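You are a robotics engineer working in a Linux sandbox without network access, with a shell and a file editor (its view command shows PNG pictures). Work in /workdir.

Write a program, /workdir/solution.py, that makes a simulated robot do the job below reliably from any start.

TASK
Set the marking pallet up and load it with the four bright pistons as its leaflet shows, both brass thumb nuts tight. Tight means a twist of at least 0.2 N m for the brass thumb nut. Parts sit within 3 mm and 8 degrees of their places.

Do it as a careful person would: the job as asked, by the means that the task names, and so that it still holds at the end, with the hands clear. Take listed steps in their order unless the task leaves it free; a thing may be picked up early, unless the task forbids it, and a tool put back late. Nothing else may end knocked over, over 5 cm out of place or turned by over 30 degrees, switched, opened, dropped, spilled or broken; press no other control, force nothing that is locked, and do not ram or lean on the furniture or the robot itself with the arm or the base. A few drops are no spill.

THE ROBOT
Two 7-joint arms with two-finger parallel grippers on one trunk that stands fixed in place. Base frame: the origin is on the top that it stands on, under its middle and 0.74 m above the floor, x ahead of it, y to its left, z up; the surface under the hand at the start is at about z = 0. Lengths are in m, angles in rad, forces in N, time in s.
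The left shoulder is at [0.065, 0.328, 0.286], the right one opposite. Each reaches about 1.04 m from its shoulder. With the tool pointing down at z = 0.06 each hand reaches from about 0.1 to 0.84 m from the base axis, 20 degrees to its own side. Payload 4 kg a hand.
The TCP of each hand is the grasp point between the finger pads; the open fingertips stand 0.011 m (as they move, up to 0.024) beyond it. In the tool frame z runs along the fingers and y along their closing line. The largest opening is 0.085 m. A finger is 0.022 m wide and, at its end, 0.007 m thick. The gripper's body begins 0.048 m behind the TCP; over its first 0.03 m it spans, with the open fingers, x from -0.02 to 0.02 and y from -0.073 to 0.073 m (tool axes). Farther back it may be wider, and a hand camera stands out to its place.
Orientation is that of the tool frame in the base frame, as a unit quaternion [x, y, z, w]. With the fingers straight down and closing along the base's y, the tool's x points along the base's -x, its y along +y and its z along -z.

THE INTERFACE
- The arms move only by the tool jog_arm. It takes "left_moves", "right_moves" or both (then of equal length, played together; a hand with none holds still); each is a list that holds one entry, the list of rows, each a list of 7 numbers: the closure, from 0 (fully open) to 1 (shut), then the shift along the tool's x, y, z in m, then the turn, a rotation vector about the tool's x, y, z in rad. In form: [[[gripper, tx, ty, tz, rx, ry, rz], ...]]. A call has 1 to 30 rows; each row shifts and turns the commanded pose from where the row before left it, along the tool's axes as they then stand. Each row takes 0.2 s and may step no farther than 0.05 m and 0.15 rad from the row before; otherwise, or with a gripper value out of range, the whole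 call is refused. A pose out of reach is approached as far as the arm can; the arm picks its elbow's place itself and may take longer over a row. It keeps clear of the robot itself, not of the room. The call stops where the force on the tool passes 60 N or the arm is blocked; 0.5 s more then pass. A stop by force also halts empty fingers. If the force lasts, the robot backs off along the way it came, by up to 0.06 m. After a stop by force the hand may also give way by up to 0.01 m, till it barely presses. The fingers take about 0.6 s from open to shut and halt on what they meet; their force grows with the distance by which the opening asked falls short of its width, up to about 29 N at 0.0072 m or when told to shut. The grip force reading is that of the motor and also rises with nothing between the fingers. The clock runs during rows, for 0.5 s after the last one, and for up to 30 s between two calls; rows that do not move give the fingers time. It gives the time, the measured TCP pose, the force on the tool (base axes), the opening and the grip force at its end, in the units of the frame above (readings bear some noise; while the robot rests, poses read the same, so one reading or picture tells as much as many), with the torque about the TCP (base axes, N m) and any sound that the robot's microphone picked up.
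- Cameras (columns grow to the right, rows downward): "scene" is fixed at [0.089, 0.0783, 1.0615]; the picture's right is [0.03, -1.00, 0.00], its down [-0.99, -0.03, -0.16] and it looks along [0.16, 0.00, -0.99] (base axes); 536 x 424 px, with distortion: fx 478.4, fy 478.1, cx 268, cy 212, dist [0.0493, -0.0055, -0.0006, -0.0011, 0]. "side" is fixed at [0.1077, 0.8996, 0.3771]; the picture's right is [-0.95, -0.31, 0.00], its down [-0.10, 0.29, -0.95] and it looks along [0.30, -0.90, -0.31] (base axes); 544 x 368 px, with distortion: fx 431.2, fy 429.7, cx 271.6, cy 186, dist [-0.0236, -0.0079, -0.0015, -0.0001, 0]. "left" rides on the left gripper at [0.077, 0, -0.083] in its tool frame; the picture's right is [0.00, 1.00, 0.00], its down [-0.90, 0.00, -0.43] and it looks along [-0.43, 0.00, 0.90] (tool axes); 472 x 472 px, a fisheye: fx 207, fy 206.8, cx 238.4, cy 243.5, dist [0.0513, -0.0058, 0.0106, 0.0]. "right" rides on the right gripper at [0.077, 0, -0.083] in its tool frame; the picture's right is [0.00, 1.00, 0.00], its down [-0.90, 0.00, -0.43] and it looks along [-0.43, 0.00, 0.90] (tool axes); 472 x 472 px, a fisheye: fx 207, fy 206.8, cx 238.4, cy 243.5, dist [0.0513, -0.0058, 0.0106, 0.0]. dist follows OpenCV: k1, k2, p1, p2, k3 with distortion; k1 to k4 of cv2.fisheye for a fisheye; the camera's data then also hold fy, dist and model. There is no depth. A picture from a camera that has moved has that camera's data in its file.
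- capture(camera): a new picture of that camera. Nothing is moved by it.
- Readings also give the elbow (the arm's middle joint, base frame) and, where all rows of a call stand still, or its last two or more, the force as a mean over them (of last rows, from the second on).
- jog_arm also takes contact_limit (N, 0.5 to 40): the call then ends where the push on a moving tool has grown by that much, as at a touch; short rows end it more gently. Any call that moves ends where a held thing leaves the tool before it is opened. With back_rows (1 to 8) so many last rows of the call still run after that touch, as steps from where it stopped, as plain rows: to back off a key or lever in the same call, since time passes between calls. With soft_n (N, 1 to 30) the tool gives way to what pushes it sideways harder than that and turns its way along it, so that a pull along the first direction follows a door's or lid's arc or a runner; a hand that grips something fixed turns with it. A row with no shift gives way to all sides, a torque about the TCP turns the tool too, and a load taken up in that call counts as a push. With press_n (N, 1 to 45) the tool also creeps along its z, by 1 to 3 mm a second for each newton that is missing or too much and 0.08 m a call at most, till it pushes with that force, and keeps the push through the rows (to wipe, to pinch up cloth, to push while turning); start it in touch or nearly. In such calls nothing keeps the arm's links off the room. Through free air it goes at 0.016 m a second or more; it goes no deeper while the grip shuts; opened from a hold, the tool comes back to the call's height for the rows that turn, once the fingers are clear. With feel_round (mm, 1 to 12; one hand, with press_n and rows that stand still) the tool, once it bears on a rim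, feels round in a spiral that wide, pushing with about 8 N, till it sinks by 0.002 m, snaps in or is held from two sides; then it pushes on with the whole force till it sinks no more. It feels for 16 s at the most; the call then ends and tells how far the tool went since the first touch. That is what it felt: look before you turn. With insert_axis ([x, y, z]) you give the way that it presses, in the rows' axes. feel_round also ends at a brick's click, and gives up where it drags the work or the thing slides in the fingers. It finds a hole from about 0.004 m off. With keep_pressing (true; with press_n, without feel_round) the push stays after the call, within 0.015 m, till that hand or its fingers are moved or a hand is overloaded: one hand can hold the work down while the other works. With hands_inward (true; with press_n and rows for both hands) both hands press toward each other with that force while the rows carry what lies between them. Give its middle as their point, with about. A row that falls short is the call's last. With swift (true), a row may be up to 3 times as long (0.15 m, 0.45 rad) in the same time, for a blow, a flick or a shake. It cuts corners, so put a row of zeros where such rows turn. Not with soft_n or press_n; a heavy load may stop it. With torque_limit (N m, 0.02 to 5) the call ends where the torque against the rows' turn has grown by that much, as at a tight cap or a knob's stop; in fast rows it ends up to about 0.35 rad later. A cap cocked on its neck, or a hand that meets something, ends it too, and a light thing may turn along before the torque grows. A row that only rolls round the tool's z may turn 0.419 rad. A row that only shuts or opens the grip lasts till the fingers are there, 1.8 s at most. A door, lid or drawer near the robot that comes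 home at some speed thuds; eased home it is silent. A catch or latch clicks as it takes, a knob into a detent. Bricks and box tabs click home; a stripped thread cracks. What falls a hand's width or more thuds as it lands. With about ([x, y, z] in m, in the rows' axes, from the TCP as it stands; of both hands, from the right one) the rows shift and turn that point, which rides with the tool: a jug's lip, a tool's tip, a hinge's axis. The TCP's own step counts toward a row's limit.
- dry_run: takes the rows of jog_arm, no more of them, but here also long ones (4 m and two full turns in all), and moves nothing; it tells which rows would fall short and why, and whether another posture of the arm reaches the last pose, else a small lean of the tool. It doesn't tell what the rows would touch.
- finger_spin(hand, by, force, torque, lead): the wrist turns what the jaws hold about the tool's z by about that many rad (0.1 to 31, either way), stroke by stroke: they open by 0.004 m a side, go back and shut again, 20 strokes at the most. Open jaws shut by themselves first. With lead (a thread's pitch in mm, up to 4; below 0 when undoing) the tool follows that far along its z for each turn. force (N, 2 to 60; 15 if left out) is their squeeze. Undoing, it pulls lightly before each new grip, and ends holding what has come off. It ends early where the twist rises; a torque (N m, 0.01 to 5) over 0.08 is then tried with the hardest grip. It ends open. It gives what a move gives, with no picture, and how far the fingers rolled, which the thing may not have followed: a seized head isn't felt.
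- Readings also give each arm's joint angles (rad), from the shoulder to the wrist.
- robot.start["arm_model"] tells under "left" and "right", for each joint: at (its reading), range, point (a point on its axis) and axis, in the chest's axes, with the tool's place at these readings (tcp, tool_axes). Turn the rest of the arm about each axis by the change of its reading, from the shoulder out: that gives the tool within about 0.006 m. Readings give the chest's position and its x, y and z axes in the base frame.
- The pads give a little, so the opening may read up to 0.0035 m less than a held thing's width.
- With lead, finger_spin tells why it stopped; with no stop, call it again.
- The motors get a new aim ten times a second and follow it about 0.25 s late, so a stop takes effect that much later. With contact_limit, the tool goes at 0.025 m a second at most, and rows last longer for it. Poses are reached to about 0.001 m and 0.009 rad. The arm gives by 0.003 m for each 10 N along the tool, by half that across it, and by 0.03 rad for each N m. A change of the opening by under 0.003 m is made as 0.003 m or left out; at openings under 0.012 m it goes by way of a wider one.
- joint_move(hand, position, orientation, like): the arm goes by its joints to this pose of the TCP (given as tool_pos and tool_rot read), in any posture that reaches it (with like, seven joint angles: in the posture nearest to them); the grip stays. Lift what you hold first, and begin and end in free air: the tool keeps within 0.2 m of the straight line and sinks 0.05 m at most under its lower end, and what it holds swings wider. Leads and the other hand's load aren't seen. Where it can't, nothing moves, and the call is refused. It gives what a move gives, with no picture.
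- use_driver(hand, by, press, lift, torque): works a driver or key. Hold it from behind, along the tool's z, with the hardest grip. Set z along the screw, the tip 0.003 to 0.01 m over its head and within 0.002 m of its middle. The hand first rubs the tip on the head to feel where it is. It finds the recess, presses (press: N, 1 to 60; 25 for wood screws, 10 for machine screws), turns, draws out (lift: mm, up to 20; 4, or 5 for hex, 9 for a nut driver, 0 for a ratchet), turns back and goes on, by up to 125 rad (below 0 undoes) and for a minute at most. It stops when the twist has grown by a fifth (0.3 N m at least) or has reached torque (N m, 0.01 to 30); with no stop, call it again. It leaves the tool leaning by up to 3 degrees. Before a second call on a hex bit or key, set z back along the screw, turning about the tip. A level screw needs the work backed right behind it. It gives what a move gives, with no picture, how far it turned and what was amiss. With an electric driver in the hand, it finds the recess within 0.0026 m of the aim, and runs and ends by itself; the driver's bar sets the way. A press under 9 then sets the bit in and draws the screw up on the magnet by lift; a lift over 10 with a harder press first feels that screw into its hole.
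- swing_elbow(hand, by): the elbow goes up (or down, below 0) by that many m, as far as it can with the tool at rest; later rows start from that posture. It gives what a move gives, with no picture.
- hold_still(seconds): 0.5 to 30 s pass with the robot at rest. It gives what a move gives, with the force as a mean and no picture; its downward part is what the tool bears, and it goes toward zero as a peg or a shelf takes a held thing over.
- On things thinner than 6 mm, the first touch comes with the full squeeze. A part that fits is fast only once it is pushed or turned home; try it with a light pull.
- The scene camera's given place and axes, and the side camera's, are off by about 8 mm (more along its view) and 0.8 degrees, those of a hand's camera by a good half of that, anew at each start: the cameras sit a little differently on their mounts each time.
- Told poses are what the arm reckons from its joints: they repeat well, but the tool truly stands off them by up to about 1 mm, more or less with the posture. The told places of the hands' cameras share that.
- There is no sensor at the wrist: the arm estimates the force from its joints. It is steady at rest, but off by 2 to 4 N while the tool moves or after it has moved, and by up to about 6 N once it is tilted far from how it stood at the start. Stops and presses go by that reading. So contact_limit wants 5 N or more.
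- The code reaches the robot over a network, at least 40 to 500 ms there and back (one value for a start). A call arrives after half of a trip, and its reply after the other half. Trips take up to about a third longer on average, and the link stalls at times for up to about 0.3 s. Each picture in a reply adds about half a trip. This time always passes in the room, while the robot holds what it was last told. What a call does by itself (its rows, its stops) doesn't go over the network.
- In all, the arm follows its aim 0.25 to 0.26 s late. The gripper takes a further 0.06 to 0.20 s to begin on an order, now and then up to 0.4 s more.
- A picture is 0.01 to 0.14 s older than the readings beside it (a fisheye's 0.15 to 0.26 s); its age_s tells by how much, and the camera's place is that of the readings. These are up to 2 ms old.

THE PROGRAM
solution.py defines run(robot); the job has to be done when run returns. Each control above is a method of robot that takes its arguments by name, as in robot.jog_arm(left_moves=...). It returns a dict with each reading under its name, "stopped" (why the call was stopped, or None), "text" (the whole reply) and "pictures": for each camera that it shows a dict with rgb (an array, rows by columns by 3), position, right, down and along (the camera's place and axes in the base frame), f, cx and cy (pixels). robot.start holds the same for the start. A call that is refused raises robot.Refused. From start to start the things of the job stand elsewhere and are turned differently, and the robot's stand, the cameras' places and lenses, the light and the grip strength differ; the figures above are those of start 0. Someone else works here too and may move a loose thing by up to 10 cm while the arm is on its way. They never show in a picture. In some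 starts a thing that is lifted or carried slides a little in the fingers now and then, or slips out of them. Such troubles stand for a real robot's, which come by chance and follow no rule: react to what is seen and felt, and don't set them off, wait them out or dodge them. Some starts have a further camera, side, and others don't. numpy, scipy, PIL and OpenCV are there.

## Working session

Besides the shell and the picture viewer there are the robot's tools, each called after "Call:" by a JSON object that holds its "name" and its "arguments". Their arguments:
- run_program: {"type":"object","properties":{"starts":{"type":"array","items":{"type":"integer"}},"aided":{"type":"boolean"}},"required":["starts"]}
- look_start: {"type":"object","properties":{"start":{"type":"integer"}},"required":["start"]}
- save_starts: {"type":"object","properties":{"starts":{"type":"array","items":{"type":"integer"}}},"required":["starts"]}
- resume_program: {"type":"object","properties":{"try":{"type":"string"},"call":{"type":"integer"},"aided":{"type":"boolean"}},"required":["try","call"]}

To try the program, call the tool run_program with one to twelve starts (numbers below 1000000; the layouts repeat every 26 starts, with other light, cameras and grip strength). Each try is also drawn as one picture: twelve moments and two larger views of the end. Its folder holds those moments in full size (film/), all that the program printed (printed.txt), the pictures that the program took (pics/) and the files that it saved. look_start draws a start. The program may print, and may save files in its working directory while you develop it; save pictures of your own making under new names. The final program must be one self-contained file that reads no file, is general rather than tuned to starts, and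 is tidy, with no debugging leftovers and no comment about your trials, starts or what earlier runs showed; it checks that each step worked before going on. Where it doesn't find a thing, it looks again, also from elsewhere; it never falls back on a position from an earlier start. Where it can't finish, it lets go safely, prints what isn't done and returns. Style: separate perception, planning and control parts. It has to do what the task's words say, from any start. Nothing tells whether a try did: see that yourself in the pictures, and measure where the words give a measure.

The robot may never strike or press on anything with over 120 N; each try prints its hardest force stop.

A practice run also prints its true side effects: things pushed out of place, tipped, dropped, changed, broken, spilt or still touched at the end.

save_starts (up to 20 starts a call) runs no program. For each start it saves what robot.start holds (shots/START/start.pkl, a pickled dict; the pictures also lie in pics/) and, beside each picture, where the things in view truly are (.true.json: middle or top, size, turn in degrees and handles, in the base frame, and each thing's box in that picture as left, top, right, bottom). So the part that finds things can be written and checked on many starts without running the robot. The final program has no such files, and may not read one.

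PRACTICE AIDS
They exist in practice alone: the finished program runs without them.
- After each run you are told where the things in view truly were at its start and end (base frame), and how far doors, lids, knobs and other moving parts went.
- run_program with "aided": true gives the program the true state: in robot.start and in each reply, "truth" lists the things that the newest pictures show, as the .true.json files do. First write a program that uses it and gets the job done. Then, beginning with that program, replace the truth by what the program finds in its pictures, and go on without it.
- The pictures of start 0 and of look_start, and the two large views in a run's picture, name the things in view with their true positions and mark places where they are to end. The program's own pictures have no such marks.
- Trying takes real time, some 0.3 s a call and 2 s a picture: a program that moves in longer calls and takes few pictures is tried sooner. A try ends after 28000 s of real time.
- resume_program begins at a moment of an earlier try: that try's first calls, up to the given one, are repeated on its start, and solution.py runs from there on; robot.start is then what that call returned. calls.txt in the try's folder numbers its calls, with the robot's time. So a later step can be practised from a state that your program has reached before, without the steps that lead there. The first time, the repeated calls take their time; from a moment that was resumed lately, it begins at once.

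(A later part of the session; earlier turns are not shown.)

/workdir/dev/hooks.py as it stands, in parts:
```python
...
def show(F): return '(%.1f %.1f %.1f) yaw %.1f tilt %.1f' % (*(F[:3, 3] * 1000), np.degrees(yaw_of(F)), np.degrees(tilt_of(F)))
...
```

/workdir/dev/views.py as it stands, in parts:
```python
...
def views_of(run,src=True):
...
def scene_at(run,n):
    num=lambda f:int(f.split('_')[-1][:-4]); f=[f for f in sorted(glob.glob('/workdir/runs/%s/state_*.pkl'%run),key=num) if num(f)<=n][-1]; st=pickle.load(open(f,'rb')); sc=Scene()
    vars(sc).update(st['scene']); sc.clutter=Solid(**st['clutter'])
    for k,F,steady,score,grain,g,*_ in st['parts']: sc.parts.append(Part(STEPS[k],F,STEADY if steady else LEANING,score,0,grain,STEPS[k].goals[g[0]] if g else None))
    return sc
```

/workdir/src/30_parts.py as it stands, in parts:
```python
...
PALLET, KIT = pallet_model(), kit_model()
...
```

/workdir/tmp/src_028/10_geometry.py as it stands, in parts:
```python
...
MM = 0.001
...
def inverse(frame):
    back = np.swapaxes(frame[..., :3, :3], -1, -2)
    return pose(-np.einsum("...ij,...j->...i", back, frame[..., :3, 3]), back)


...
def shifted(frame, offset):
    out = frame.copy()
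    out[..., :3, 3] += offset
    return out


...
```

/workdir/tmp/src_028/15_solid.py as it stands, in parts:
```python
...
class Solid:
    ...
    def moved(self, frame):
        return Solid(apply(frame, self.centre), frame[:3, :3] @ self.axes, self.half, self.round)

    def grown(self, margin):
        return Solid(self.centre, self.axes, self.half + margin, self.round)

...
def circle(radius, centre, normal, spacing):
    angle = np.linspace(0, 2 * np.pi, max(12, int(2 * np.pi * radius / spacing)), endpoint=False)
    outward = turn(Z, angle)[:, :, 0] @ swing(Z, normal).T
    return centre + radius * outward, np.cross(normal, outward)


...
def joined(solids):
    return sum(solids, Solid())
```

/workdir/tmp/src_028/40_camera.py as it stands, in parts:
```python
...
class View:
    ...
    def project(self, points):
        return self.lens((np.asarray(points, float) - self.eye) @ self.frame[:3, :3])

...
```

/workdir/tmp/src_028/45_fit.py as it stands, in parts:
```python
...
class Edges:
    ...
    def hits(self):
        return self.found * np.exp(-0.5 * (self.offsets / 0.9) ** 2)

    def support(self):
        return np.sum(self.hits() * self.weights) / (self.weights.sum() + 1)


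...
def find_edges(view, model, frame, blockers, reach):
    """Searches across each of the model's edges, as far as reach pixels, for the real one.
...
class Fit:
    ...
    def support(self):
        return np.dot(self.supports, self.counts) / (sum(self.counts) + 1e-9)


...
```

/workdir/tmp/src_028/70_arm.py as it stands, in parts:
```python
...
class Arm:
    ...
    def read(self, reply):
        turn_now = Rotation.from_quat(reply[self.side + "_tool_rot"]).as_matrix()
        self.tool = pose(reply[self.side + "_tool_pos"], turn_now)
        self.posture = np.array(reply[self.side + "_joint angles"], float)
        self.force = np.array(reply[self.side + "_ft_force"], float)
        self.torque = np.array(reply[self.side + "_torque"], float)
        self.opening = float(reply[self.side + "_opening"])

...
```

```bash
cd /workdir && cat src/30_parts.py
```

```text
# ======================================================================================
# Models of the parts (sizes in mm; a part's origin is the middle of the face it seats on)
# ======================================================================================


class Mark:
    """A circle on a face; the named colour layer is higher inside it (sign 1) or outside (-1)."""

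    def __init__(self, diameter, centre, layer="shade", sign=1, normal=Z, spacing=2.0):
        self.layer, self.sign, self.normal = layer, sign, np.asarray(normal, float)
        self.points, self.tangents = circle(
            diameter * MM / 2, np.array(centre) * MM, self.normal, spacing * MM)


class Model:
    """A thing as the cameras see it: (colour, solid) pairs, the most striking first, and marks.

    It is spotted by its first colour, unless another is named. Its bulk takes up room but has
    edges too faint to be looked for.
    """

    def __init__(self, paints, marks=(), spacing=1.5, bulk=Solid(), colour=None):
        self.paints, self.marks, self.spacing = paints, list(marks), spacing * MM
        self.colour, self.blob = colour or paints[0][0], paints[0][1]
        painted = joined(solid for _, solid in paints)
        self.solid, self.creases = bulk + painted, painted.creases(self.spacing)
        self.hull = self.solid.hull().reshape(-1, 3)
        self.middle = self.blob.centre[0]
        self.radius = norm(self.hull - self.middle).max()
        self.blob_radius = norm(self.blob.hull() - self.middle).max()


@dataclass(eq=False)
class Grip:
    """Two faces that the pads can squeeze. Its frame lies midway between them, with y across."""

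    frame: np.ndarray
    width: float
    length: float    # along its x; 0 if the part is round there
    height: float
    cost: float = 0.0
    pitches: tuple = (0, 8, 15, 22, 30, 40, 50, 60, 72, 90, 110, 122, 135, 155, 180)

    @property
    def centre(self):
        return self.frame[:3, 3]


def by_sides(width, length, low, high, yaw=0.0, **options):
    frame = flat_pose(0, 0, (low + high) / 2 * MM, math.radians(yaw))
    return [Grip(frame, width * MM, length * MM, (high - low) * MM, **options)]


def by_handle(width, length, low, high):
    """A flat handle is best held by its faces, but can be by its edges too."""
    return by_sides(width, length, low, high) + by_sides(length, width, low, high, 90, cost=3.0)


def by_ends(low, high, length, height, yaw=0.0, radius=0.0, pitches=(0,)):
    """A part that lies along something may leave room for the fingers only at its ends, or at a rim."""
    frames = (flat_pose(0, 0, (low + high) / 2 * MM, math.radians(yaw))
              @ pose(matrix=turn(X, [-np.pi / 2, np.pi / 2])) @ pose(radius * MM * Z))
    return [Grip(frame, (high - low) * MM, length * MM, height * MM, 6.0, pitches) for frame in frames]


@dataclass(eq=False)
class Kind:
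    """A kind of part: how it looks and lies, where it is gripped and where it belongs."""

    name: str
    model: Model
    symmetry: int    # how many turns about its z look alike; 0 for any
    grips: list      # the usual one first
    goals: list      # its places, in the pallet's axes
    entry: float     # how far above its place it meets what takes it
    leans: tuple = ()            # the tilts at which it can lie, nearly upright
    falls: tuple = (90,)         # and fallen over
    proud: float = 0.0           # how far above its place it comes to rest when it is let down
    looks: tuple = ()            # how it looks lying and overturned, if that differs

    @property
    def width(self):
        return self.grips[0].width

    @property
    def is_round(self):
        return self.grips[0].length == 0

    @property
    def attitudes(self):
        """Its tilts, in groups within which one model shows it."""
        falls = [(tilt,) for tilt in self.falls] if self.looks else [self.falls] * bool(self.falls)
        return [(0,) + self.leans] + falls

    def look(self, tilt):
        return (self.model, *self.looks)[round(2 * tilt / np.pi)] if self.looks else self.model

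    def twin(self, frame, near, any_turn=False):
        """A pose turned about its own axis, as far as that makes no difference, to be near another."""
        yaw = yaw_of(inverse(frame) @ near)
        if self.symmetry and not any_turn:
            yaw -= wrap(yaw, 2 * np.pi / self.symmetry)
        return frame @ flat_pose(0, 0, 0, yaw)

    def mismatch(self, a, b, any_turn=False):
        """Distance and angle between two poses of this kind, but for its symmetry."""
        middle = pose(self.model.middle)
        return gap(self.twin(a, b, any_turn) @ middle, b @ middle)


PALLET_TOP, KIT_TOP = 0.018, 0.020
SEATS = {"blue": [(-40, -40), (40, 40)], "red": [(40, -40), (-40, 40)]}
PIN_HOLES = [(x, y) for y in (-82, 82) for x in (-40, 40)]
STUDS = [(-88, 0), (88, 0)]
SOCKET = (86, -84)
STUD_HEIGHT, TAB_HEIGHT, CROWN_HEIGHT, SLEEVE_HEIGHT, MASK_HEIGHT = 72, 6, 52, 52.5, 3
TAB_HOLE = (0, -42, TAB_HEIGHT - 0.2)
THREAD_PITCH, TIGHT = 1.25, 0.2
GROOVES = np.array([0.646, 0.75, 0.854])    # on a piston, as shares of its height
TIPPING = 60                                # the tilt from which a spigot still rights itself


def places(points, height):
    """Upright poses on the pallet, each with its -y toward the pallet's nearer long side."""
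    return [flat_pose(x * MM, y * MM, height * MM, np.pi if y > 0 else 0.0) for x, y in points]


def socket(x, y):
    return "shade", block((x - 15.3, x + 15.3), (y - 6.35, y + 6.35), (0, 11.7))


def kit_model():
    pegs = joined(rod(8, (0, 20), x, -74.9) for x in (24.3, 72.3)) + joined(rod(8, (0, 12), x, -122.5) for x in (16, 72))
    return Model([("paper", block((-98, 98), (-145, 145), (-20, 0))), socket(-55.6, -95)], spacing=8, bulk=pegs)


def pallet_model():
    marks = [Mark(6.4, (x, y, 0)) for x, y in PIN_HOLES]
    for colour, hole in (("blue", 14.4), ("red", 11.4)):
        for x, y in SEATS[colour]:
            marks += [Mark(37.6, (x, y, 0.4), colour, spacing=3), Mark(hole, (x, y, 0), spacing=3),
                      Mark(24.1, (x, y, 0.4), colour, -1, spacing=3)]
    return Model([("grey", block((-106, 106), (-100.2, 100.2), (-0.1, 0))), socket(*SOCKET),
                  (None, joined(rod(7.8, (0, STUD_HEIGHT - 1.3), x, y) for x, y in STUDS))], marks, 4,
                 bulk=block((-106, 106), (-100.2, 100.2), (-18, -0.1)))


def spigot(colour, disc, height, step, blade, width, stub):
    body = (rod(disc, (0, height - 0.2)) + rod(step, (height - 0.2, height + 4.8))
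            + block((-blade / 2, blade / 2), (-width / 2, width / 2), (height + 4.8, height + 17.9))
            + block((-8.75, 8.75), (-50.8, -15), (0, TAB_HEIGHT - 0.2)))
    model = Model([(colour, body), (None, rod(stub, (-10, 0)))], [Mark(6.4, TAB_HOLE, None)])
    grips = by_handle(width + 0.3, blade, height + 6.8, height + 17)
    for yaw in (45, 90, 135):
        grips += by_ends(0, height + 4.8, 16, 6, yaw, step / 2 - 3, (0, 22))
    for yaw in (45, 68, 90, 112, 135):
        grips += by_sides(disc, 0, 0, height, yaw, cost=6.0, pitches=(72, 90, 110, 122, 135, 155, 180))
    return Kind(colour + " spigot", model, 1, grips, places(SEATS[colour], 0), 0.010,
                leans=(13, 24, 35), falls=(TIPPING, 100, 160, 180))


def piston(name, colour, diameter, height):
    """Standing, its side mirrors the bench and only its upper end is silver; lying, all of it is."""
    scale, body = diameter / 52, rod(diameter - 0.55, (0, height - 0.1))
    crown, skirt = (rod(diameter - 0.55, (low, low + 0.1)) for low in (height - 0.1, -0.1))
    bowl, hollow = Mark(27.5 * scale, (0, 0, height), None), Mark(diameter - 6, (0, 0, -0.1), normal=-Z, spacing=4)
    bores = [Mark(14 * scale, (0, side * 24 * scale, 19.5 * scale), normal=side * Y) for side in (-1, 1)]
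    model = Model([("silver", crown), (None, body)], [bowl] + bores)
    looks = Model([("silver", body)], [bowl]), Model([("silver", skirt), (None, body)], [hollow])
    grips = (by_sides(diameter, 0, height - 17, height - 1) + by_sides(diameter, 0, 1, height - 17, cost=3.0)
             + by_ends(0, height, 20, 26))
    return Kind(name + " piston", model, 2, grips, places(SEATS[colour], CROWN_HEIGHT - height), 0.018,
                falls=(90, 180), looks=looks)


def mask_plate():
    holes = [(44, SEATS["blue"]), (36, SEATS["red"]), (9, STUDS)]
    marks = [Mark(size, (x, y, MASK_HEIGHT), "slate", -1, spacing=3) for size, spots in holes for x, y in spots]
    model = Model([("yellow", block((-20, 20), (-5.8, 5.8), (MASK_HEIGHT, 25))),
                   ("slate", block((-102, 102), (-72, 72), (0, MASK_HEIGHT)))], marks, 3)
    return Kind("mask plate", model, 2, by_handle(12, 40, 7, 24), places([(0, 0)], SLEEVE_HEIGHT),
                (STUD_HEIGHT - SLEEVE_HEIGHT) * MM, leans=(8, 18), falls=())


PALLET, KIT = pallet_model(), kit_model()
LEAFLET_SLOPE = pose(matrix=turn(Y, math.radians(32)))
LEAFLET = Model([("paper", block((0, 3), (-210, 210), (0, 312)).moved(LEAFLET_SLOPE))], spacing=10)
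LEAFLET_STAND = block((0, 160), (-213, 213), (0, 312)).moved(LEAFLET_SLOPE)

BLUE_SPIGOT = spigot("blue", 52.9, 6, 44.3, 30, 14.5, 14)
RED_SPIGOT = spigot("red", 44.7, 13, 37.4, 24.7, 12.1, 11)
PIN = Kind("index pin", Model([("yellow", rod(13.7, (0.2, 15.8))),
                               (None, rod(5.6, (-15, 0.2)) + rod(3, (-16, -15)))], spacing=1.0),
           0, by_sides(14, 0, 4, 15.5) + by_ends(-16, 16, 6, 8), places(PIN_HOLES, TAB_HEIGHT), 0.016,
           falls=(70, 90, 180))
WIDE_PISTON = piston("wide", "blue", 52, 46)
NARROW_PISTON = piston("narrow", "red", 44, 39)
KEY = Kind("key", Model([("green", block((-11.7, 11.7), (-3, 3), (0, 39.5)))]),
           2, by_handle(6, 23.4, 22, 37) + by_sides(23.4, 6, 1, 22, 90, cost=6.0) + by_ends(0, 39.5, 20, 6),
           places([SOCKET], 0), 0.012)
SLEEVE = Kind("spacer sleeve",
              Model([("slate", rod(17.6, (0, SLEEVE_HEIGHT)))], [Mark(8.9, (0, 0, SLEEVE_HEIGHT))], colour="dark"),
              0, by_sides(17.4, 0, 33, 52) + by_sides(17.4, 0, 1, 33, cost=3.0) + by_ends(0, SLEEVE_HEIGHT, 14, 14),
              places(STUDS, 0), STUD_HEIGHT * MM)
MASK = mask_plate()
NUT = Kind("thumb nut", Model([("yellow", rod(26.4, (6.3, 17))), (None, rod(14, (0, 6.3)))],
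                              [Mark(8, (0, 0, 17)), Mark(8, (0, 0, 0), normal=-Z)]),
           0, by_sides(26.4, 0, 7, 16.5) + by_ends(0, 17, 12, 14), places(STUDS, SLEEVE_HEIGHT + MASK_HEIGHT),
           (STUD_HEIGHT - SLEEVE_HEIGHT - MASK_HEIGHT) * MM, falls=(45, 90, 180), proud=0.007)
SPIGOTS, PISTONS = (BLUE_SPIGOT, RED_SPIGOT), (WIDE_PISTON, NARROW_PISTON)
STEPS = (BLUE_SPIGOT, RED_SPIGOT, PIN, WIDE_PISTON, NARROW_PISTON, KEY, SLEEVE, MASK, NUT)
```

```bash
cd /workdir && cat dev/pic.py | head -30; python3 dev/pic.py 030_start64 201 204 213 220 644 --crop 100 100 380 380; grep -n "index pin" runs/030_start64/printed.txt | sed -n 30,50p | cut -c1-170
```

```text
"""python3 dev/pic.py run call1 call2 ... [--crop x0 y0 x1 y1] -> tmp/p.png"""
import sys; exec(open('/workdir/dev/replay.py').read())
a=sys.argv[1:]; box=None
if '--crop' in a: i=a.index('--crop'); box=[int(v) for v in a[i+1:i+5]]; a=a[:i]
d='/workdir/runs/'+a[0]; log=load_log(d); import re
off=0
m=re.search(r'#(\d+)',open(d+'/printed.txt').read()); off=int(m.group(1))-1
ims=[]
for n in a[1:]:
    name,kw,r=log[int(n)-off]; im=cv2.imread(PICS[list(r['pictures'].values())[0]['rgb']])
    if box: im=im[box[1]:box[3],box[0]:box[2]]
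    s=(1500//min(len(a)-1,3) if len(a)>2 else 900)/im.shape[1]; im=cv2.resize(im,None,fx=s,fy=s,interpolation=cv2.INTER_CUBIC)
    im=(255*(im/255.)**.75).astype(np.uint8); cv2.putText(im,n,(5,22),0,.7,(0,0,255),2); ims.append(im)
c=min(3,len(ims))
while len(ims)%c: ims.append(0*ims[0])
cv2.imwrite('/workdir/tmp/p.png',np.vstack([np.hstack(ims[i:i+c]) for i in range(0,len(ims),c)]))
330:     focus index pin (266.4 662.4 20.0) yaw -0.6 tilt 0.0 sc 0.90 gr 0.66 S d [-0.8 -3.2  0. ] r [0.  0.  1.4]
355:     seated index pin (224.0 347.8 24.7) yaw 86.9 tilt 0.1 sc 0.42 gr 0.85 S vs release d [-0.4  1.9  0.7] r [-0.1  0.1  0. ] vs goal d [ 0.3 -1.9  0.7] r [ 0.1 -0.1 
639:     + index pin (213.7 340.0 24.9) yaw -170.5 tilt 90.0 sc 0.57 gr 1.24 S
640:== STATE 395 index pin
648:     + index pin (209.9 348.3 16.0) yaw 0.0 tilt 0.0 sc 0.71 gr 1.54 S
671:     + index pin (220.5 335.9 34.0) yaw 0.5 tilt 0.0 sc 0.63 gr 2.03 S
675:     - index pin (220.5 335.9 34.0) yaw 0.5 tilt 0.0 sc 0.63 gr 2.03 S
679:     focus index pin (212.2 349.5 16.0) yaw -0.1 tilt 0.0 sc 0.65 gr 0.86 S d [-0.   0.5  0. ] r [-0.   0.  -0.1]
680:found no way to bring the index pin to its place
681:== STATE 429 index pin
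697:     focus index pin (212.1 349.7 16.0) yaw -0.1 tilt 0.0 sc 0.65 gr 0.85 S d [-0.2  0.2  0. ] r [ 0.  0. -0.]
701:     focus index pin (212.1 349.7 16.0) yaw -0.3 tilt 0.0 sc 0.66 gr 0.85 S d [0.1 0.  0. ] r [ 0.   0.  -0.2]
702:found no way to bring the index pin to its place
703:== STATE 444 index pin
716:     focus index pin (212.0 349.7 16.0) yaw -0.8 tilt 0.0 sc 0.67 gr 0.86 S d [-0.1  0.   0. ] r [ 0.   0.  -0.5]
717:found no way to bring the index pin to its place
718:== STATE 453 index pin
731:     focus index pin (212.2 349.6 16.0) yaw -0.2 tilt 0.0 sc 0.62 gr 0.85 S d [ 0.1 -0.1  0. ] r [0.  0.  0.6]
732:found no way to bring the index pin to its place
733:== STATE 462 index pin
749:     focus index pin (212.0 349.7 16.0) yaw -0.5 tilt 0.0 sc 0.66 gr 0.85 S d [-0.2  0.1  0. ] r [ 0.   0.  -0.3]
```

View /workdir/tmp/p.png

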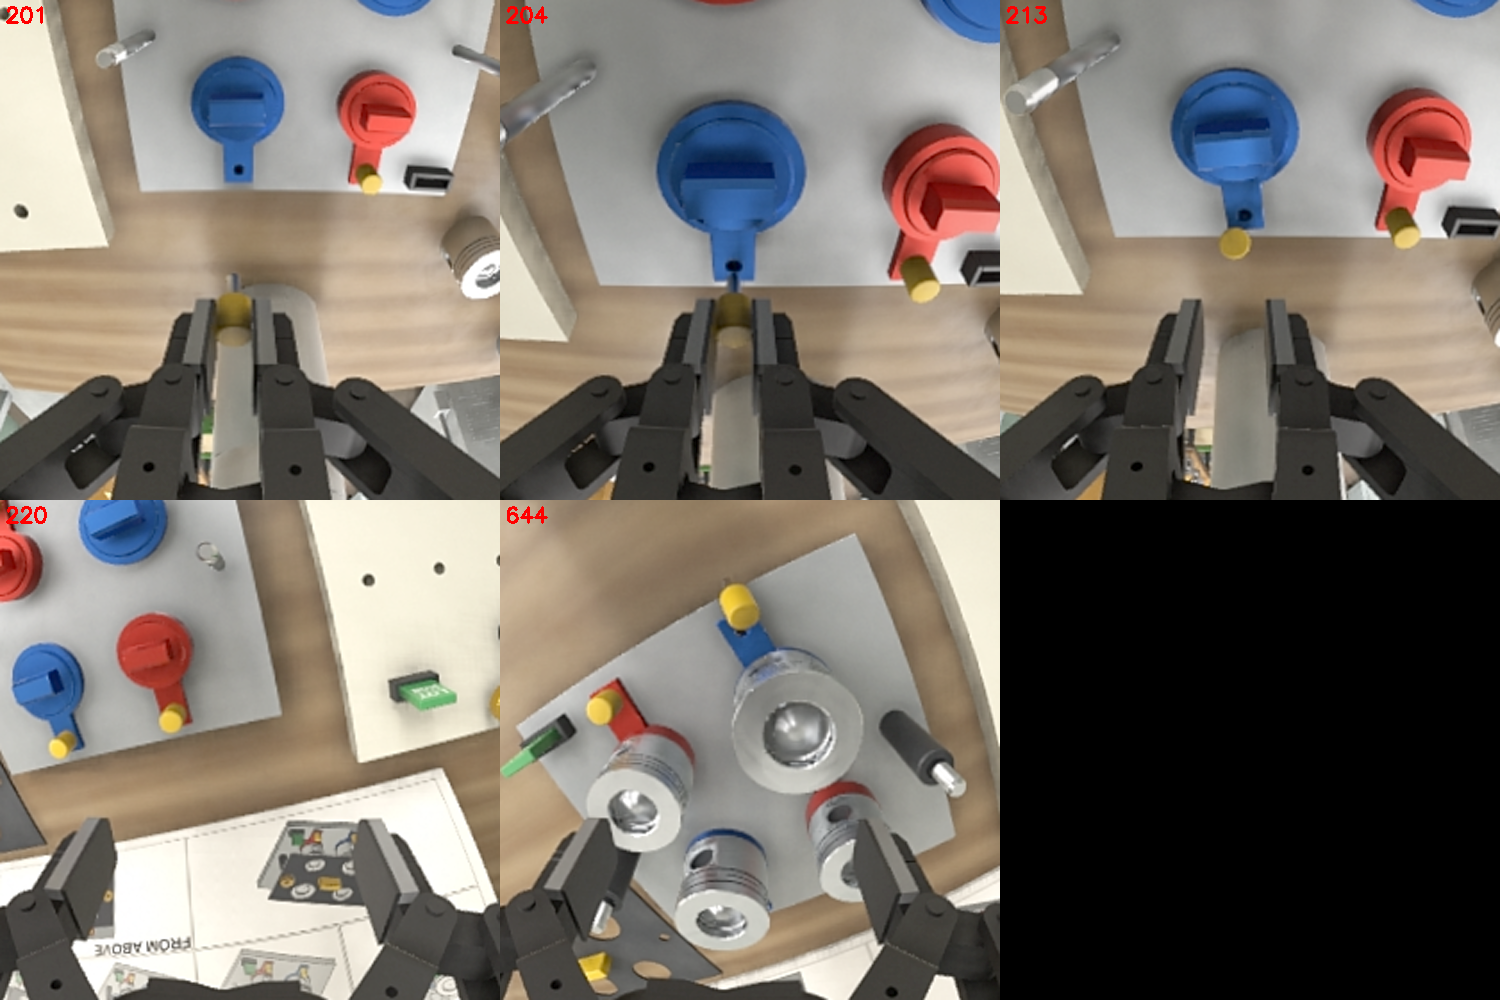

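```bash
cd /workdir && awk '/PICK thumb nut \(484.8/,/PICK key \(501.9/' runs/030_start67/printed.txt | cut -c1-200 | grep -v "jog_a  \["
```

```text
== PICK thumb nut (484.8 669.4 20.0) yaw -0.1 tilt 0.0 sc 0.79 gr 0.57 S left cost 0.8 pitch 0 grip 0 goal 0.7s
  #468 l joint  [484.9 668.4 120.6] e F[ 0.9 -0.3 -1.9] op 43.9 t 1060 
  #470 capture
     focus thumb nut (485.0 669.6 20.0) yaw 0.0 tilt 0.0 sc 0.83 gr 0.92 S d [0.3 0.2 0. ] r [ 0.  -0.   0.1]
  #472 l jog_a {'contact_limit': 9} [485.1 669.8  50.2] e[ 0.1  0.2 -0.6] F[1.  0.2 2. ] op 52.0 t 1067 
  #473 capture
     focus thumb nut (485.8 669.7 20.0) yaw -1.9 tilt 0.0 sc 0.91 gr 0.63 S d [0.8 0.1 0. ] r [ 0.   0.  -1.9]
== PUT (321.1 336.3 73.5) yaw -130.8 tilt 0.0 cost 0.7
  #476 l joint  [321.5 336.  150.4] e F[ 2.2  1.4 -1.3] op 27.9 t 1075 
  #478 capture
     held sup 0.82 n 82 shift [-0.6 -0.1 -0.5] rot [-0.   0.6  0. ]
     pallet sup 0.77 n 165 d [-0.6  1.   0. ] r [ 0. -0. -0.]
  #480 l jog_a {'contact_limit': 12} [320.3 337.4 126.5] e[ 0.1  0.  -0.2] F[ 0.3 -0.3  0.1] op 27.9 t 1079 
  #481 capture
     held sup 0.85 n 82 shift [-0.3 -0.2 -0.2] rot [-0.1  0.5  0. ]
     pallet sup 0.41 n 117 d [ 0.3 -0.4  0.1] r [-0.   0.  -0.2]
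     pallet sup 0.90 n 121 d [-3.8 -0.   0.1] r [-0.  0.  0.]
     pallet sup 0.35 n 213 d [-66.9 233.4  -0. ] r [ 0.  -0.  84.2]
  #483 l jog_a {'contact_limit': 8} [316.7 336.7 120.1] e[ 0.8 -0.4 12.1] F[1.8 0.1 0.2] op 27.9 t 1082 stopped in row 3: TOUCH
  #484 l jog_a {'press_n': 10, 'feel_round': 3.0} [319.9 337.3 111.7] e[ 4.   0.2 -8.4] F[0.5 1.2 0.5] op 27.9 t 1087 went: [0.0032, 0.0005, -0.0086] | stopped in row 2: it sank and bears again, or is
  #485 l jog_a {'contact_limit': 8} [319.9 337.3 111.7] e[0.  0.  3.7] F[0.4 1.1 0.7] op 27.9 t 1088 stopped in row 2: TOUCH
  #488 capture
     seated thumb nut (320.4 336.8 81.6) yaw -130.9 tilt 0.1 sc 0.68 gr 0.87 S vs release d [-2.4  2.8  1.1] r [ 0.   0.1 -0. ] vs goal d [ 3.7 -0.4  8.1] r [ 0.1 -0.1  0. ]
     pallet sup 0.90 n 160 d [ 0.2 -0.3 -0.2] r [ 0.   0.  -0.2]
== STATE 489 thumb nut
== SPIN lean 0 cost 0.3
== SPIN lean 2 cost 2.9
  #490 l joint  [316.3 336.8 154.3] e F[ 1.6  0.6 -0.1] op 34.7 t 1094 
  #492 l jog_a {'contact_limit': 9} [316.5 336.9 110.3] e[-0.2  0.1 -1. ] F[0.7 0.2 0. ] op 44.9 t 1098 
  #493 l finge {'by': 15.0, 'force': 15, 'torque': 0.32000000000000006, 'lead': 1.25} [320.1 338.  107.1] e F[ 0.8 -0.1 -0.3] op 42.2 t 1159 fingers rolled: 13.963 | strokes: 5
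  #495 l jog_a {'contact_limit': 9} [316.6 337.  108. ] e[-0.1  0.2 -0.3] F[ 2.   0.3 -0.8] op 44.9 t 1161 
  #496 l finge {'by': 15.0, 'force': 15, 'torque': 0.32000000000000006, 'lead': 1.25} [320.  338.3 106.1] e F[ 1.5 -0.1 -1.5] op 42.2 t 1220 fingers rolled: 12.566 | strokes: 5
  #498 l jog_a {'contact_limit': 9} [316.3 337.7 104.6] e[-0.4  0.9 -0.7] F[ 2.1  0.3 -1.5] op 44.9 t 1222 
  #499 l finge {'by': 15.0, 'force': 15, 'torque': 0.32000000000000006, 'lead': 1.25} [319.9 337.8 102.5] e F[ 0.8  0.5 -0.9] op 42.2 t 1289 fingers rolled: 11.694 | strokes: 6 | stopped: the twist at
== TWIST 0.500
  #505 capture
     seated thumb nut (319.6 337.3 74.2) yaw 6.0 tilt 0.1 sc 0.79 gr 0.87 S vs release d [3.  0.2 0.7] r [ 0.  -0.1  0. ] vs goal d [3.  0.2 0.7] r [ 0.  -0.1  0. ]
     focus thumb nut (319.9 337.3 73.5) yaw 5.8 tilt 0.0 sc 0.79 gr 0.82 S d [-0.1 -0.7 -8.1] r [ -0.1  -0.  136.7]
a thumb nut is not tight yet
== STATE 505 thumb nut
== INSPECT
  #506 l joint  [262.  312.5 151.1] e F[ 0.9  0.9 -1.6] op 43.9 t 1302 
  #507 l joint  [306.8 269.3 154.3] e F[ 0.9  0.3 -1.6] op 43.9 t 1308 
  #509 capture
  #510 l joint  [502.  269.1 154.1] e F[-0.4  0.7 -1.8] op 85.3 t 1312 
  #512 capture
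     pallet sup 0.97 n 55 d [ 4.3 -0.6  0.2] r [ 0. -0.  0.]
     pallet sup 0.50 n 146 d [ 4.3 -0.4  0.1] r [ 0.   0.  -0.2]
     pallet sup 0.50 n 146 d [ 4.3 -0.4  0.1] r [ 0.   0.  -0.2]
     pallet sup 0.17 n 235 d [252.    0.5  -0.2] r [  0.    0.  -39.2]
     + key (502.1 271.4 18.0) yaw 4.9 tilt 0.0 sc 0.57 gr 1.03 S
     + thumb nut (502.0 359.8 0.0) yaw 0.0 tilt 0.0 sc 0.72 gr 1.09 S
== STATE 512 key
  #513 l joint  [502.1 194.4 124.8] e F[ 1.6  1.3 -0.6] op 85.3 t 1317 
  #515 capture
     focus key (502.2 271.4 18.0) yaw 6.3 tilt 0.0 sc 0.98 gr 0.82 S d [ 0.1 -0.   0. ] r [ 0.  -0.   1.5]
== PICK key (502.2 271.4 18.0) yaw 6.3 tilt 0.0 sc 0.98 gr 0.82 S left cost 0.3 pitch 0 grip 0 goal 0.4s
  #516 l joint  [502. 272. 134.] e F[ 1.2 -1.1 -1.6] op 85.3 t 1326 
  #518 capture
     focus key (501.9 270.7 18.0) yaw 5.9 tilt 0.0 sc 0.81 gr 0.95 S d [-0.3 -0.7  0. ] r [-0.  -0.  -0.5]
  #520 l jog_a {'contact_limit': 9} [502.5 270.5  96.7] e[ 0.6 -0.2 32.8] F[1.8 0.7 2.1] op 32.3 t 1332 stopped in row 10: TOUCH
the fingers met something on their way to the key
== STATE 521 key
== PICK key (501.9 270.7 18.0) yaw 5.9 tilt 0.0 sc 0.81 gr 0.95 S left cost 0.6 pitch 0 grip 0 goal 0.4s
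```

```bash
cd /workdir && ls dev; cat src/45_fit.py; cat src/40_camera.py
```

```text
arm0.py
base.py
brief.sh
callno.py
collect.py
cover.py
drop.py
e1.py
e2.py
e3.py
e4.py
e5.py
hooks.py
kin.py
lib.py
log.sh
mot.py
only.py
pic.py
plan.py
pstat.py
refusals.py
replay.py
resurvey.py
stats.py
sub.py
vac.py
view.py
views.py
why.py
CREASE, ANY_EDGE = -2, -1


@dataclass
class Edges:
    """Edges of a model as found in one picture."""

    points: np.ndarray
    slopes: np.ndarray
    offsets: np.ndarray
    found: np.ndarray
    weights: np.ndarray

    def jacobian(self, anchor):
        """Pixels that each edge moves per shift along and turn about the anchor's axes."""
        lever = np.cross(self.points - anchor[:3, 3], self.slopes)
        return np.hstack([self.slopes @ anchor[:3, :3], lever @ anchor[:3, :3]])

    def hits(self):
        return self.found * np.exp(-0.5 * (self.offsets / 0.9) ** 2)

    def support(self):
        return np.sum(self.hits() * self.weights) / (self.weights.sum() + 1)


def visible_edges(view, model, frame, blockers):
    """The model's edge points in sight, their normals, and which colour layer falls across each."""
    eye = apply(inverse(frame), view.eye)
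    points, tangents = (np.concatenate(p) for p in zip(model.creases, model.solid.flanks(eye, model.spacing)))
    normals = unit(np.cross(tangents, points - eye))
    probe = 1.5 * normals * (norm(points - eye) / view.focal[0])[:, None]
    layers = np.full(len(points), CREASE)
    for colour, solid in model.paints[::-1]:
        if colour:
            on_it = np.abs(solid.distance(points)) < 0.05 * MM
            behind, ahead = (np.isfinite(solid.entry(eye, points + s * probe)) for s in (-1, 1))
            outline = on_it & (behind != ahead)
            normals[outline & ahead] *= -1
            layers[outline] = LAYERS.index(colour)
    for mark in model.marks:
        facing = unit(eye - mark.points) @ mark.normal > 0.3
        outward = np.cross(mark.tangents, mark.normal)[facing] * mark.sign
        across = unit(np.cross(mark.tangents, mark.points - eye))[facing]
        across *= np.sign(np.sum(across * outward, axis=1))[:, None]
        points, normals = np.vstack([points, mark.points[facing]]), np.vstack([normals, across])
        layers = np.append(layers, np.full(len(across), LAYERS.index(mark.layer) if mark.layer else ANY_EDGE))
    free = model.solid.grown(-0.02 * MM).entry(eye, points) > 1
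    points, normals, layers = apply(frame, points[free]), normals[free] @ frame[:3, :3].T, layers[free]
    size = view.pixel_size(points)[:, None]
    free = view.sees(points)
    for side in (-1.5, 1.5):
        free &= blockers.entry(view.eye, points + side * size * normals) > 1
    return points[free], normals[free], layers[free]


def find_edges(view, model, frame, blockers, reach):
    """Searches across each of the model's edges, as far as reach pixels, for the real one.

    An edge with the wrong colour behind it counts less but still counts, for gloss and shade hide colours.
    """
    points, normals, layers = visible_edges(view, model, frame, blockers)
    if not len(points):
        return Edges(points, normals, *np.zeros((3, 0)))
    pixels = view.project(points)
    along = unit(view.project(points + 1e-5 * np.cross(normals, unit(points - view.eye))) - pixels)
    across = along[:, ::-1] * [1, -1]
    scale = np.sum((view.project(points + 1e-5 * normals) - pixels) * across, axis=1) / 1e-5
    across *= np.sign(scale)[:, None]
    steps = np.arange(-math.ceil(reach * 3) - 4, math.ceil(reach * 3) + 5) / 3
    track = pixels[:, None] + steps[:, None] * across[:, None]
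    colour = sum(view.sample(view.layer("rgb"), track + s * along[:, None], cv2.INTER_CUBIC) for s in (-0.7, 0.7))
    contrast = norm(colour[:, 5:-1] - colour[:, 1:-5]) / 2
    gate = np.full(contrast.shape, 1.0)
    for index in set(layers[layers >= 0]):
        level = view.sample(view.layer(LAYERS[index]), track[layers == index])
        gate[layers == index] = np.clip((level[:, :-6] - level[:, 6:]) / 0.25, 0.3, 1)
    steps = steps[3:-3]
    left, peak, right = contrast[:, :-2], contrast[:, 1:-1], contrast[:, 2:]
    strength = np.where((peak >= left) & (peak > right), peak * gate[:, 1:-1], 0)
    best = np.argmax(np.sqrt(strength) * np.exp(-0.5 * (steps[1:-1] / reach) ** 2), axis=1)
    left, peak, right, strength, gate = (v[np.arange(len(best)), best]
                                         for v in (left, peak, right, strength, gate[:, 1:-1]))
    offsets = steps[best + 1] + np.clip((left - right) / (left - 2 * peak + right - 1e-6), -1, 1) / 6
    dimness = np.clip(200 / (colour.mean(axis=(1, 2)) + 1), 1, 1.8)
    found = ramp(strength * dimness, 5, 17) * (0.65 + 0.35 * gate)
    return Edges(points, normals * np.abs(scale)[:, None], offsets, found, np.where(layers == CREASE, 0.35, 1))


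def robust_step(jacobian, offsets, weights, spread, pull, scale):
    """The step that best explains the offsets, against a prior that pulls it back to -pull."""
    step = np.zeros(len(spread))
    for width in (2 * scale, scale, scale, scale):
        share = weights / (1 + ((offsets - jacobian @ step) / width) ** 2) ** 2 / EDGE_NOISE ** 2
        information = (jacobian.T * share) @ jacobian + np.diag(spread ** -2.0)
        step = np.linalg.solve(information, jacobian.T @ (share * offsets) - pull / spread ** 2)
    return step


def twist(step):
    return pose(step[:3], rotation(step[3:]))


@dataclass
class Fit:
    """A pose found from edges; for each picture, the share that agree and how many were in sight."""

    frame: np.ndarray
    supports: list
    counts: list

    @property
    def support(self):
        return np.dot(self.supports, self.counts) / (sum(self.counts) + 1e-9)


def fit_edges(model, frame, sights, spread, reaches=(3, 2, 1.5, 1.5), axes=None):
    """Moves a model till its edges lie on those of some pictures, given with what blocks them.

    spread is the prior's standard deviation (mm and degrees) along and about the given axes; each
    round searches as many pixels as its reach, and with no round the pose is only judged.
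    """
    spread = np.concatenate([np.array(spread[:3]) * MM, np.radians(spread[3:])]) + 1e-7
    anchor = pose(apply(frame, model.middle), np.eye(3) if axes is None else axes)
    total = np.zeros(6)
    edges = [] if reaches else [find_edges(view, model, frame, blockers, 1.5) for view, blockers in sights]
    for reach in reaches:
        edges = [find_edges(view, model, frame, blockers, reach) for view, blockers in sights]
        weights = np.concatenate([e.found * e.weights for e in edges])
        step = robust_step(np.vstack([e.jacobian(anchor) for e in edges]),
                           np.concatenate([e.offsets for e in edges]), weights, spread, total, reach / 2)
        frame = anchor @ twist(step) @ inverse(anchor) @ frame
        for e in edges:
            e.offsets -= e.jacobian(anchor) @ step
        anchor[:3, 3] = apply(frame, model.middle)
        total += step
    return Fit(frame, [e.support() for e in edges], [e.weights.sum() for e in edges])
# ======================================================================================
# Perception: cameras and colours
# ======================================================================================


BRIGHT = ("red", "blue", "yellow", "green")
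LAYERS = BRIGHT + ("grey", "silver", "shade", "slate", "dark", "wood", "paper")
EDGE_NOISE, KEPT = 0.5, 10


def ramp(value, low, high):
    return np.clip((value - low) / (high - low), 0, 1)


@functools.lru_cache(maxsize=None)
def image_circle(shape, centre):
    rows, columns = np.indices(shape)
    return (np.hypot(columns - centre[0], rows - centre[1]) <= min(shape) / 2 + 3).astype(np.float32)


class View:
    """One picture with its camera's place and lens; what is worked out from it is kept only for a while."""

    def __init__(self, picture, blockers):
        self.blockers, self.trust = blockers, 0.2
        self.bytes = np.array(picture["rgb"], np.uint8)
        left, _, right = np.linalg.svd(
            np.array([picture["right"], picture["down"], picture["along"]], float).T)
        self.told = pose(picture["position"], left @ right)
        self.frame = self.told
        self.focal = np.array([picture["f"], picture.get("fy", picture["f"])], float)
        self.centre = np.array([picture["cx"], picture["cy"]], float)
        self.dist = np.zeros(5)
        self.dist[:len(picture.get("dist", []))] = picture.get("dist", [])
        self.fisheye = picture.get("model") == "fisheye"
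        shape = self.bytes.shape[:2]
        self.valid = image_circle(shape, tuple(self.centre)) if self.fisheye else np.ones(shape, np.float32)

    @property
    def eye(self):
        return self.frame[:3, 3]

    def lens(self, local):
        """Pixels of points that are given in the camera's axes."""
        x, y, z = np.moveaxis(local, -1, 0)
        k = self.dist
        if self.fisheye:
            radius = np.hypot(x, y) + 1e-12
            angle = np.arctan2(radius, z)
            t = angle * angle
            scale = angle * (1 + t * (k[0] + t * (k[1] + t * (k[2] + t * k[3])))) / radius
            a, b = x * scale, y * scale
        else:
            z = np.maximum(z, 1e-3)
            x, y = np.clip(x / z, -1.5, 1.5), np.clip(y / z, -1.5, 1.5)
            t = x * x + y * y
            scale = 1 + t * (k[0] + t * (k[1] + t * k[4]))
            a = x * scale + 2 * k[2] * x * y + k[3] * (t + 2 * x * x)
            b = y * scale + k[2] * (t + 2 * y * y) + 2 * k[3] * x * y
        return np.stack([a, b], axis=-1) * self.focal + self.centre

    def project(self, points):
        return self.lens((np.asarray(points, float) - self.eye) @ self.frame[:3, :3])

    def rays(self, pixels):
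        seen = (np.asarray(pixels, float) - self.centre) / self.focal
        guess = seen.copy()
        for _ in range(12):
            if self.fisheye:
                angle = norm(guess)[..., None]
                local = np.concatenate([unit(guess) * np.sin(angle), np.cos(angle)], axis=-1)
            else:
                local = unit(np.concatenate([guess, np.ones_like(guess[..., :1])], axis=-1))
            guess = guess + 0.7 * (seen - (self.lens(local) - self.centre) / self.focal)
        return local @ self.frame[:3, :3].T

    def on_level(self, pixels, height):
        """Where the rays of these pixels meet a level plane."""
        rays = self.rays(pixels)
        return self.eye + rays * ((height - self.eye[2]) / np.minimum(rays[..., 2:], -1e-3))

    def pixel_size(self, point):
        return norm(np.asarray(point) - self.eye) / self.focal[0]

    @staticmethod
    def sample(image, pixels, method=cv2.INTER_LINEAR):
        pixels = np.asarray(pixels, np.float32)
        flat = pixels.reshape(-1, 2)
        width = min(len(flat), 4096)
        if not width:
            return np.zeros(pixels.shape[:-1] + image.shape[2:], image.dtype)
        padded = np.resize(flat, (-(-len(flat) // width), width, 2))
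        values = cv2.remap(image, padded, None, method, borderMode=cv2.BORDER_CONSTANT)
        values = values.reshape((-1,) + image.shape[2:])[:len(flat)]
        return values.reshape(pixels.shape[:-1] + image.shape[2:])

    def sees(self, points):
        return self.sample(self.valid, self.project(points)) > 0.99

    def covered_by(self, solid):
        """Which pixels show a solid, with a small rim."""
        rows, columns = np.mgrid[1.5:self.valid.shape[0]:4, 1.5:self.valid.shape[1]:4]
        hit = solid.entry(self.eye, self.eye + self.rays(np.stack([columns, rows], axis=-1))) < 2
        hit = cv2.resize(hit.astype(np.float32), self.valid.shape[::-1])
        return (cv2.dilate(hit, np.ones((5, 5))) > 0.1).astype(np.float32)

    @functools.lru_cache(maxsize=KEPT)
    def unblocked(self):
        """Which pixels show the room and not the robot."""
        return self.valid * (1 - self.covered_by(self.blockers.grown(3 * MM)))

    def layer(self, name):
        return self.layers()[name]

    @functools.lru_cache(maxsize=KEPT)
    def layers(self):
        """How much each pixel looks like each colour; shade and slate only count as differences."""
        rgb = self.bytes.astype(np.float32)
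        red, green, blue = np.moveaxis(np.log(cv2.GaussianBlur(rgb, (0, 0), 0.6) + 4), -1, 0)
        warm, gold, light = red - green, green - blue, np.maximum(np.maximum(red, green), blue)
        grey = ramp(np.abs(warm + gold), 0.34, 0.16) * ramp(np.abs(warm), 0.22, 0.1)
        wood = ramp(warm, 0.06, 0.11) * ramp(warm, 0.4, 0.3) * ramp(gold, 0.08, 0.14) * ramp(gold, 0.5, 0.4)
        lit = (wood > 0.9) & (self.valid > 0)
        light -= np.percentile(light[lit], 75) if lit.any() else light.mean()
        return {
            "rgb": rgb,
            "red": ramp(warm, 0.35, 0.75) * ramp(gold - warm, 0.1, -0.1),
            "blue": ramp(-warm - gold, 0.3, 0.7) * ramp(gold, -0.05, -0.2),
            "yellow": ramp(gold, 0.45, 0.85) * ramp(gold - warm, 0.1, 0.3) * ramp(warm, -0.2, -0.05),
            "green": ramp(np.minimum(-warm, gold), 0.12, 0.32),
            "grey": grey * ramp(light, -0.75, -0.45),
            "silver": grey * ramp(light, -0.52, -0.28),
            "shade": -1.2 * light,
            "slate": 0.6 * grey - light,
            "dark": grey * ramp(light, -0.2, -0.5),
            "wood": wood * ramp(light, -0.75, -0.5),
            "paper": ramp(warm, 0.13, 0.08) * ramp(np.abs(gold), 0.3, 0.22) * ramp(light, -0.1, 0.15),
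        }
```

```bash
cd /workdir && cat dev/view.py | head -40; cat > tmp/b.py <<'E'
exec(open('/workdir/dev/views.py').read())
run_='030_start67'
with contextlib.redirect_stdout(io.StringIO()): V=views_of(run_)
sc=scene_at(run_,470)
print(show(sc.pallet))
ims=[]
for n in (478,481,488):
    v=V[n]; row=[]
    for dx in (0,-3.8):
        F=shifted(sc.pallet,[dx*MM,0,0])
        seated = joined(part.solid for part in sc.parts if part.goal is not None)
        bl=v.blockers+seated.moved(F@inverse(sc.pallet)).grown(0.5*MM)
        e=find_edges(v,PALLET,F,bl,1.5)
        im=cv2.resize(v.bytes[...,::-1],None,fx=2,fy=2,interpolation=cv2.INTER_CUBIC)
        for p,h in zip(v.project(e.points),e.hits()): cv2.circle(im,tuple(int(x) for x in p*2+0.5),1,(0,255,0) if h>0.5 else (0,0,255),-1)
        print(n,dx,e.support(),len(e.points)); row.append(im[:640,100:844])
    ims.append(np.hstack(row))
cv2.imwrite('tmp/p.png',np.vstack(ims[:2]))
E
python3 tmp/b.py
```

```text
import sys; sys.path.insert(0,'/workdir/dev')
from base import *
def load(f): return Cam(pickle.load(open(f,'rb'))['pic'])
def top(C,c,z,half,n=600,yaw=0):
    g=np.linspace(-half,half,n); U,V=np.meshgrid(g,g)
    ex=np.array([np.cos(yaw),np.sin(yaw),0]); ey=np.array([-np.sin(yaw),np.cos(yaw),0])
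    P=np.array([c[0],c[1],z])+U[...,None]*ex-V[...,None]*ey
    uv=C.project(P).astype(np.float32)
    return cv2.remap(C.rgb,uv[...,0],uv[...,1],cv2.INTER_CUBIC)[...,::-1].copy()
def persp(C,c,half,n=500,up=(0,0,1),gamma=1):
    c=np.array(c,float); d=c-C.pos; d/=np.linalg.norm(d); r=np.cross(d,up); r/=np.linalg.norm(r); dn=np.cross(d,r)
    g=np.linspace(-half,half,n); U,V=np.meshgrid(g,g)
    uv=C.project(c+U[...,None]*r+V[...,None]*dn).astype(np.float32)
    im=cv2.remap(C.rgb,uv[...,0],uv[...,1],cv2.INTER_CUBIC)[...,::-1].copy()
    return (255*(im/255.)**gamma).astype(np.uint8)
def grid(ims,cols):
    ims=list(ims)
    while len(ims)%cols: ims.append(np.zeros_like(ims[0]))
    return np.vstack([np.hstack(ims[i:i+cols]) for i in range(0,len(ims),cols)])
(408.6 345.6 18.0) yaw 6.1 tilt 0.0
478 0 0.5992305510232733 164
478 -3.8 0.703876084376053 164
481 0 0.34713206871406455 136
481 -3.8 0.7364425452064245 136
488 0 0.551294507847835 191
488 -3.8 0.806690984631783 193
```

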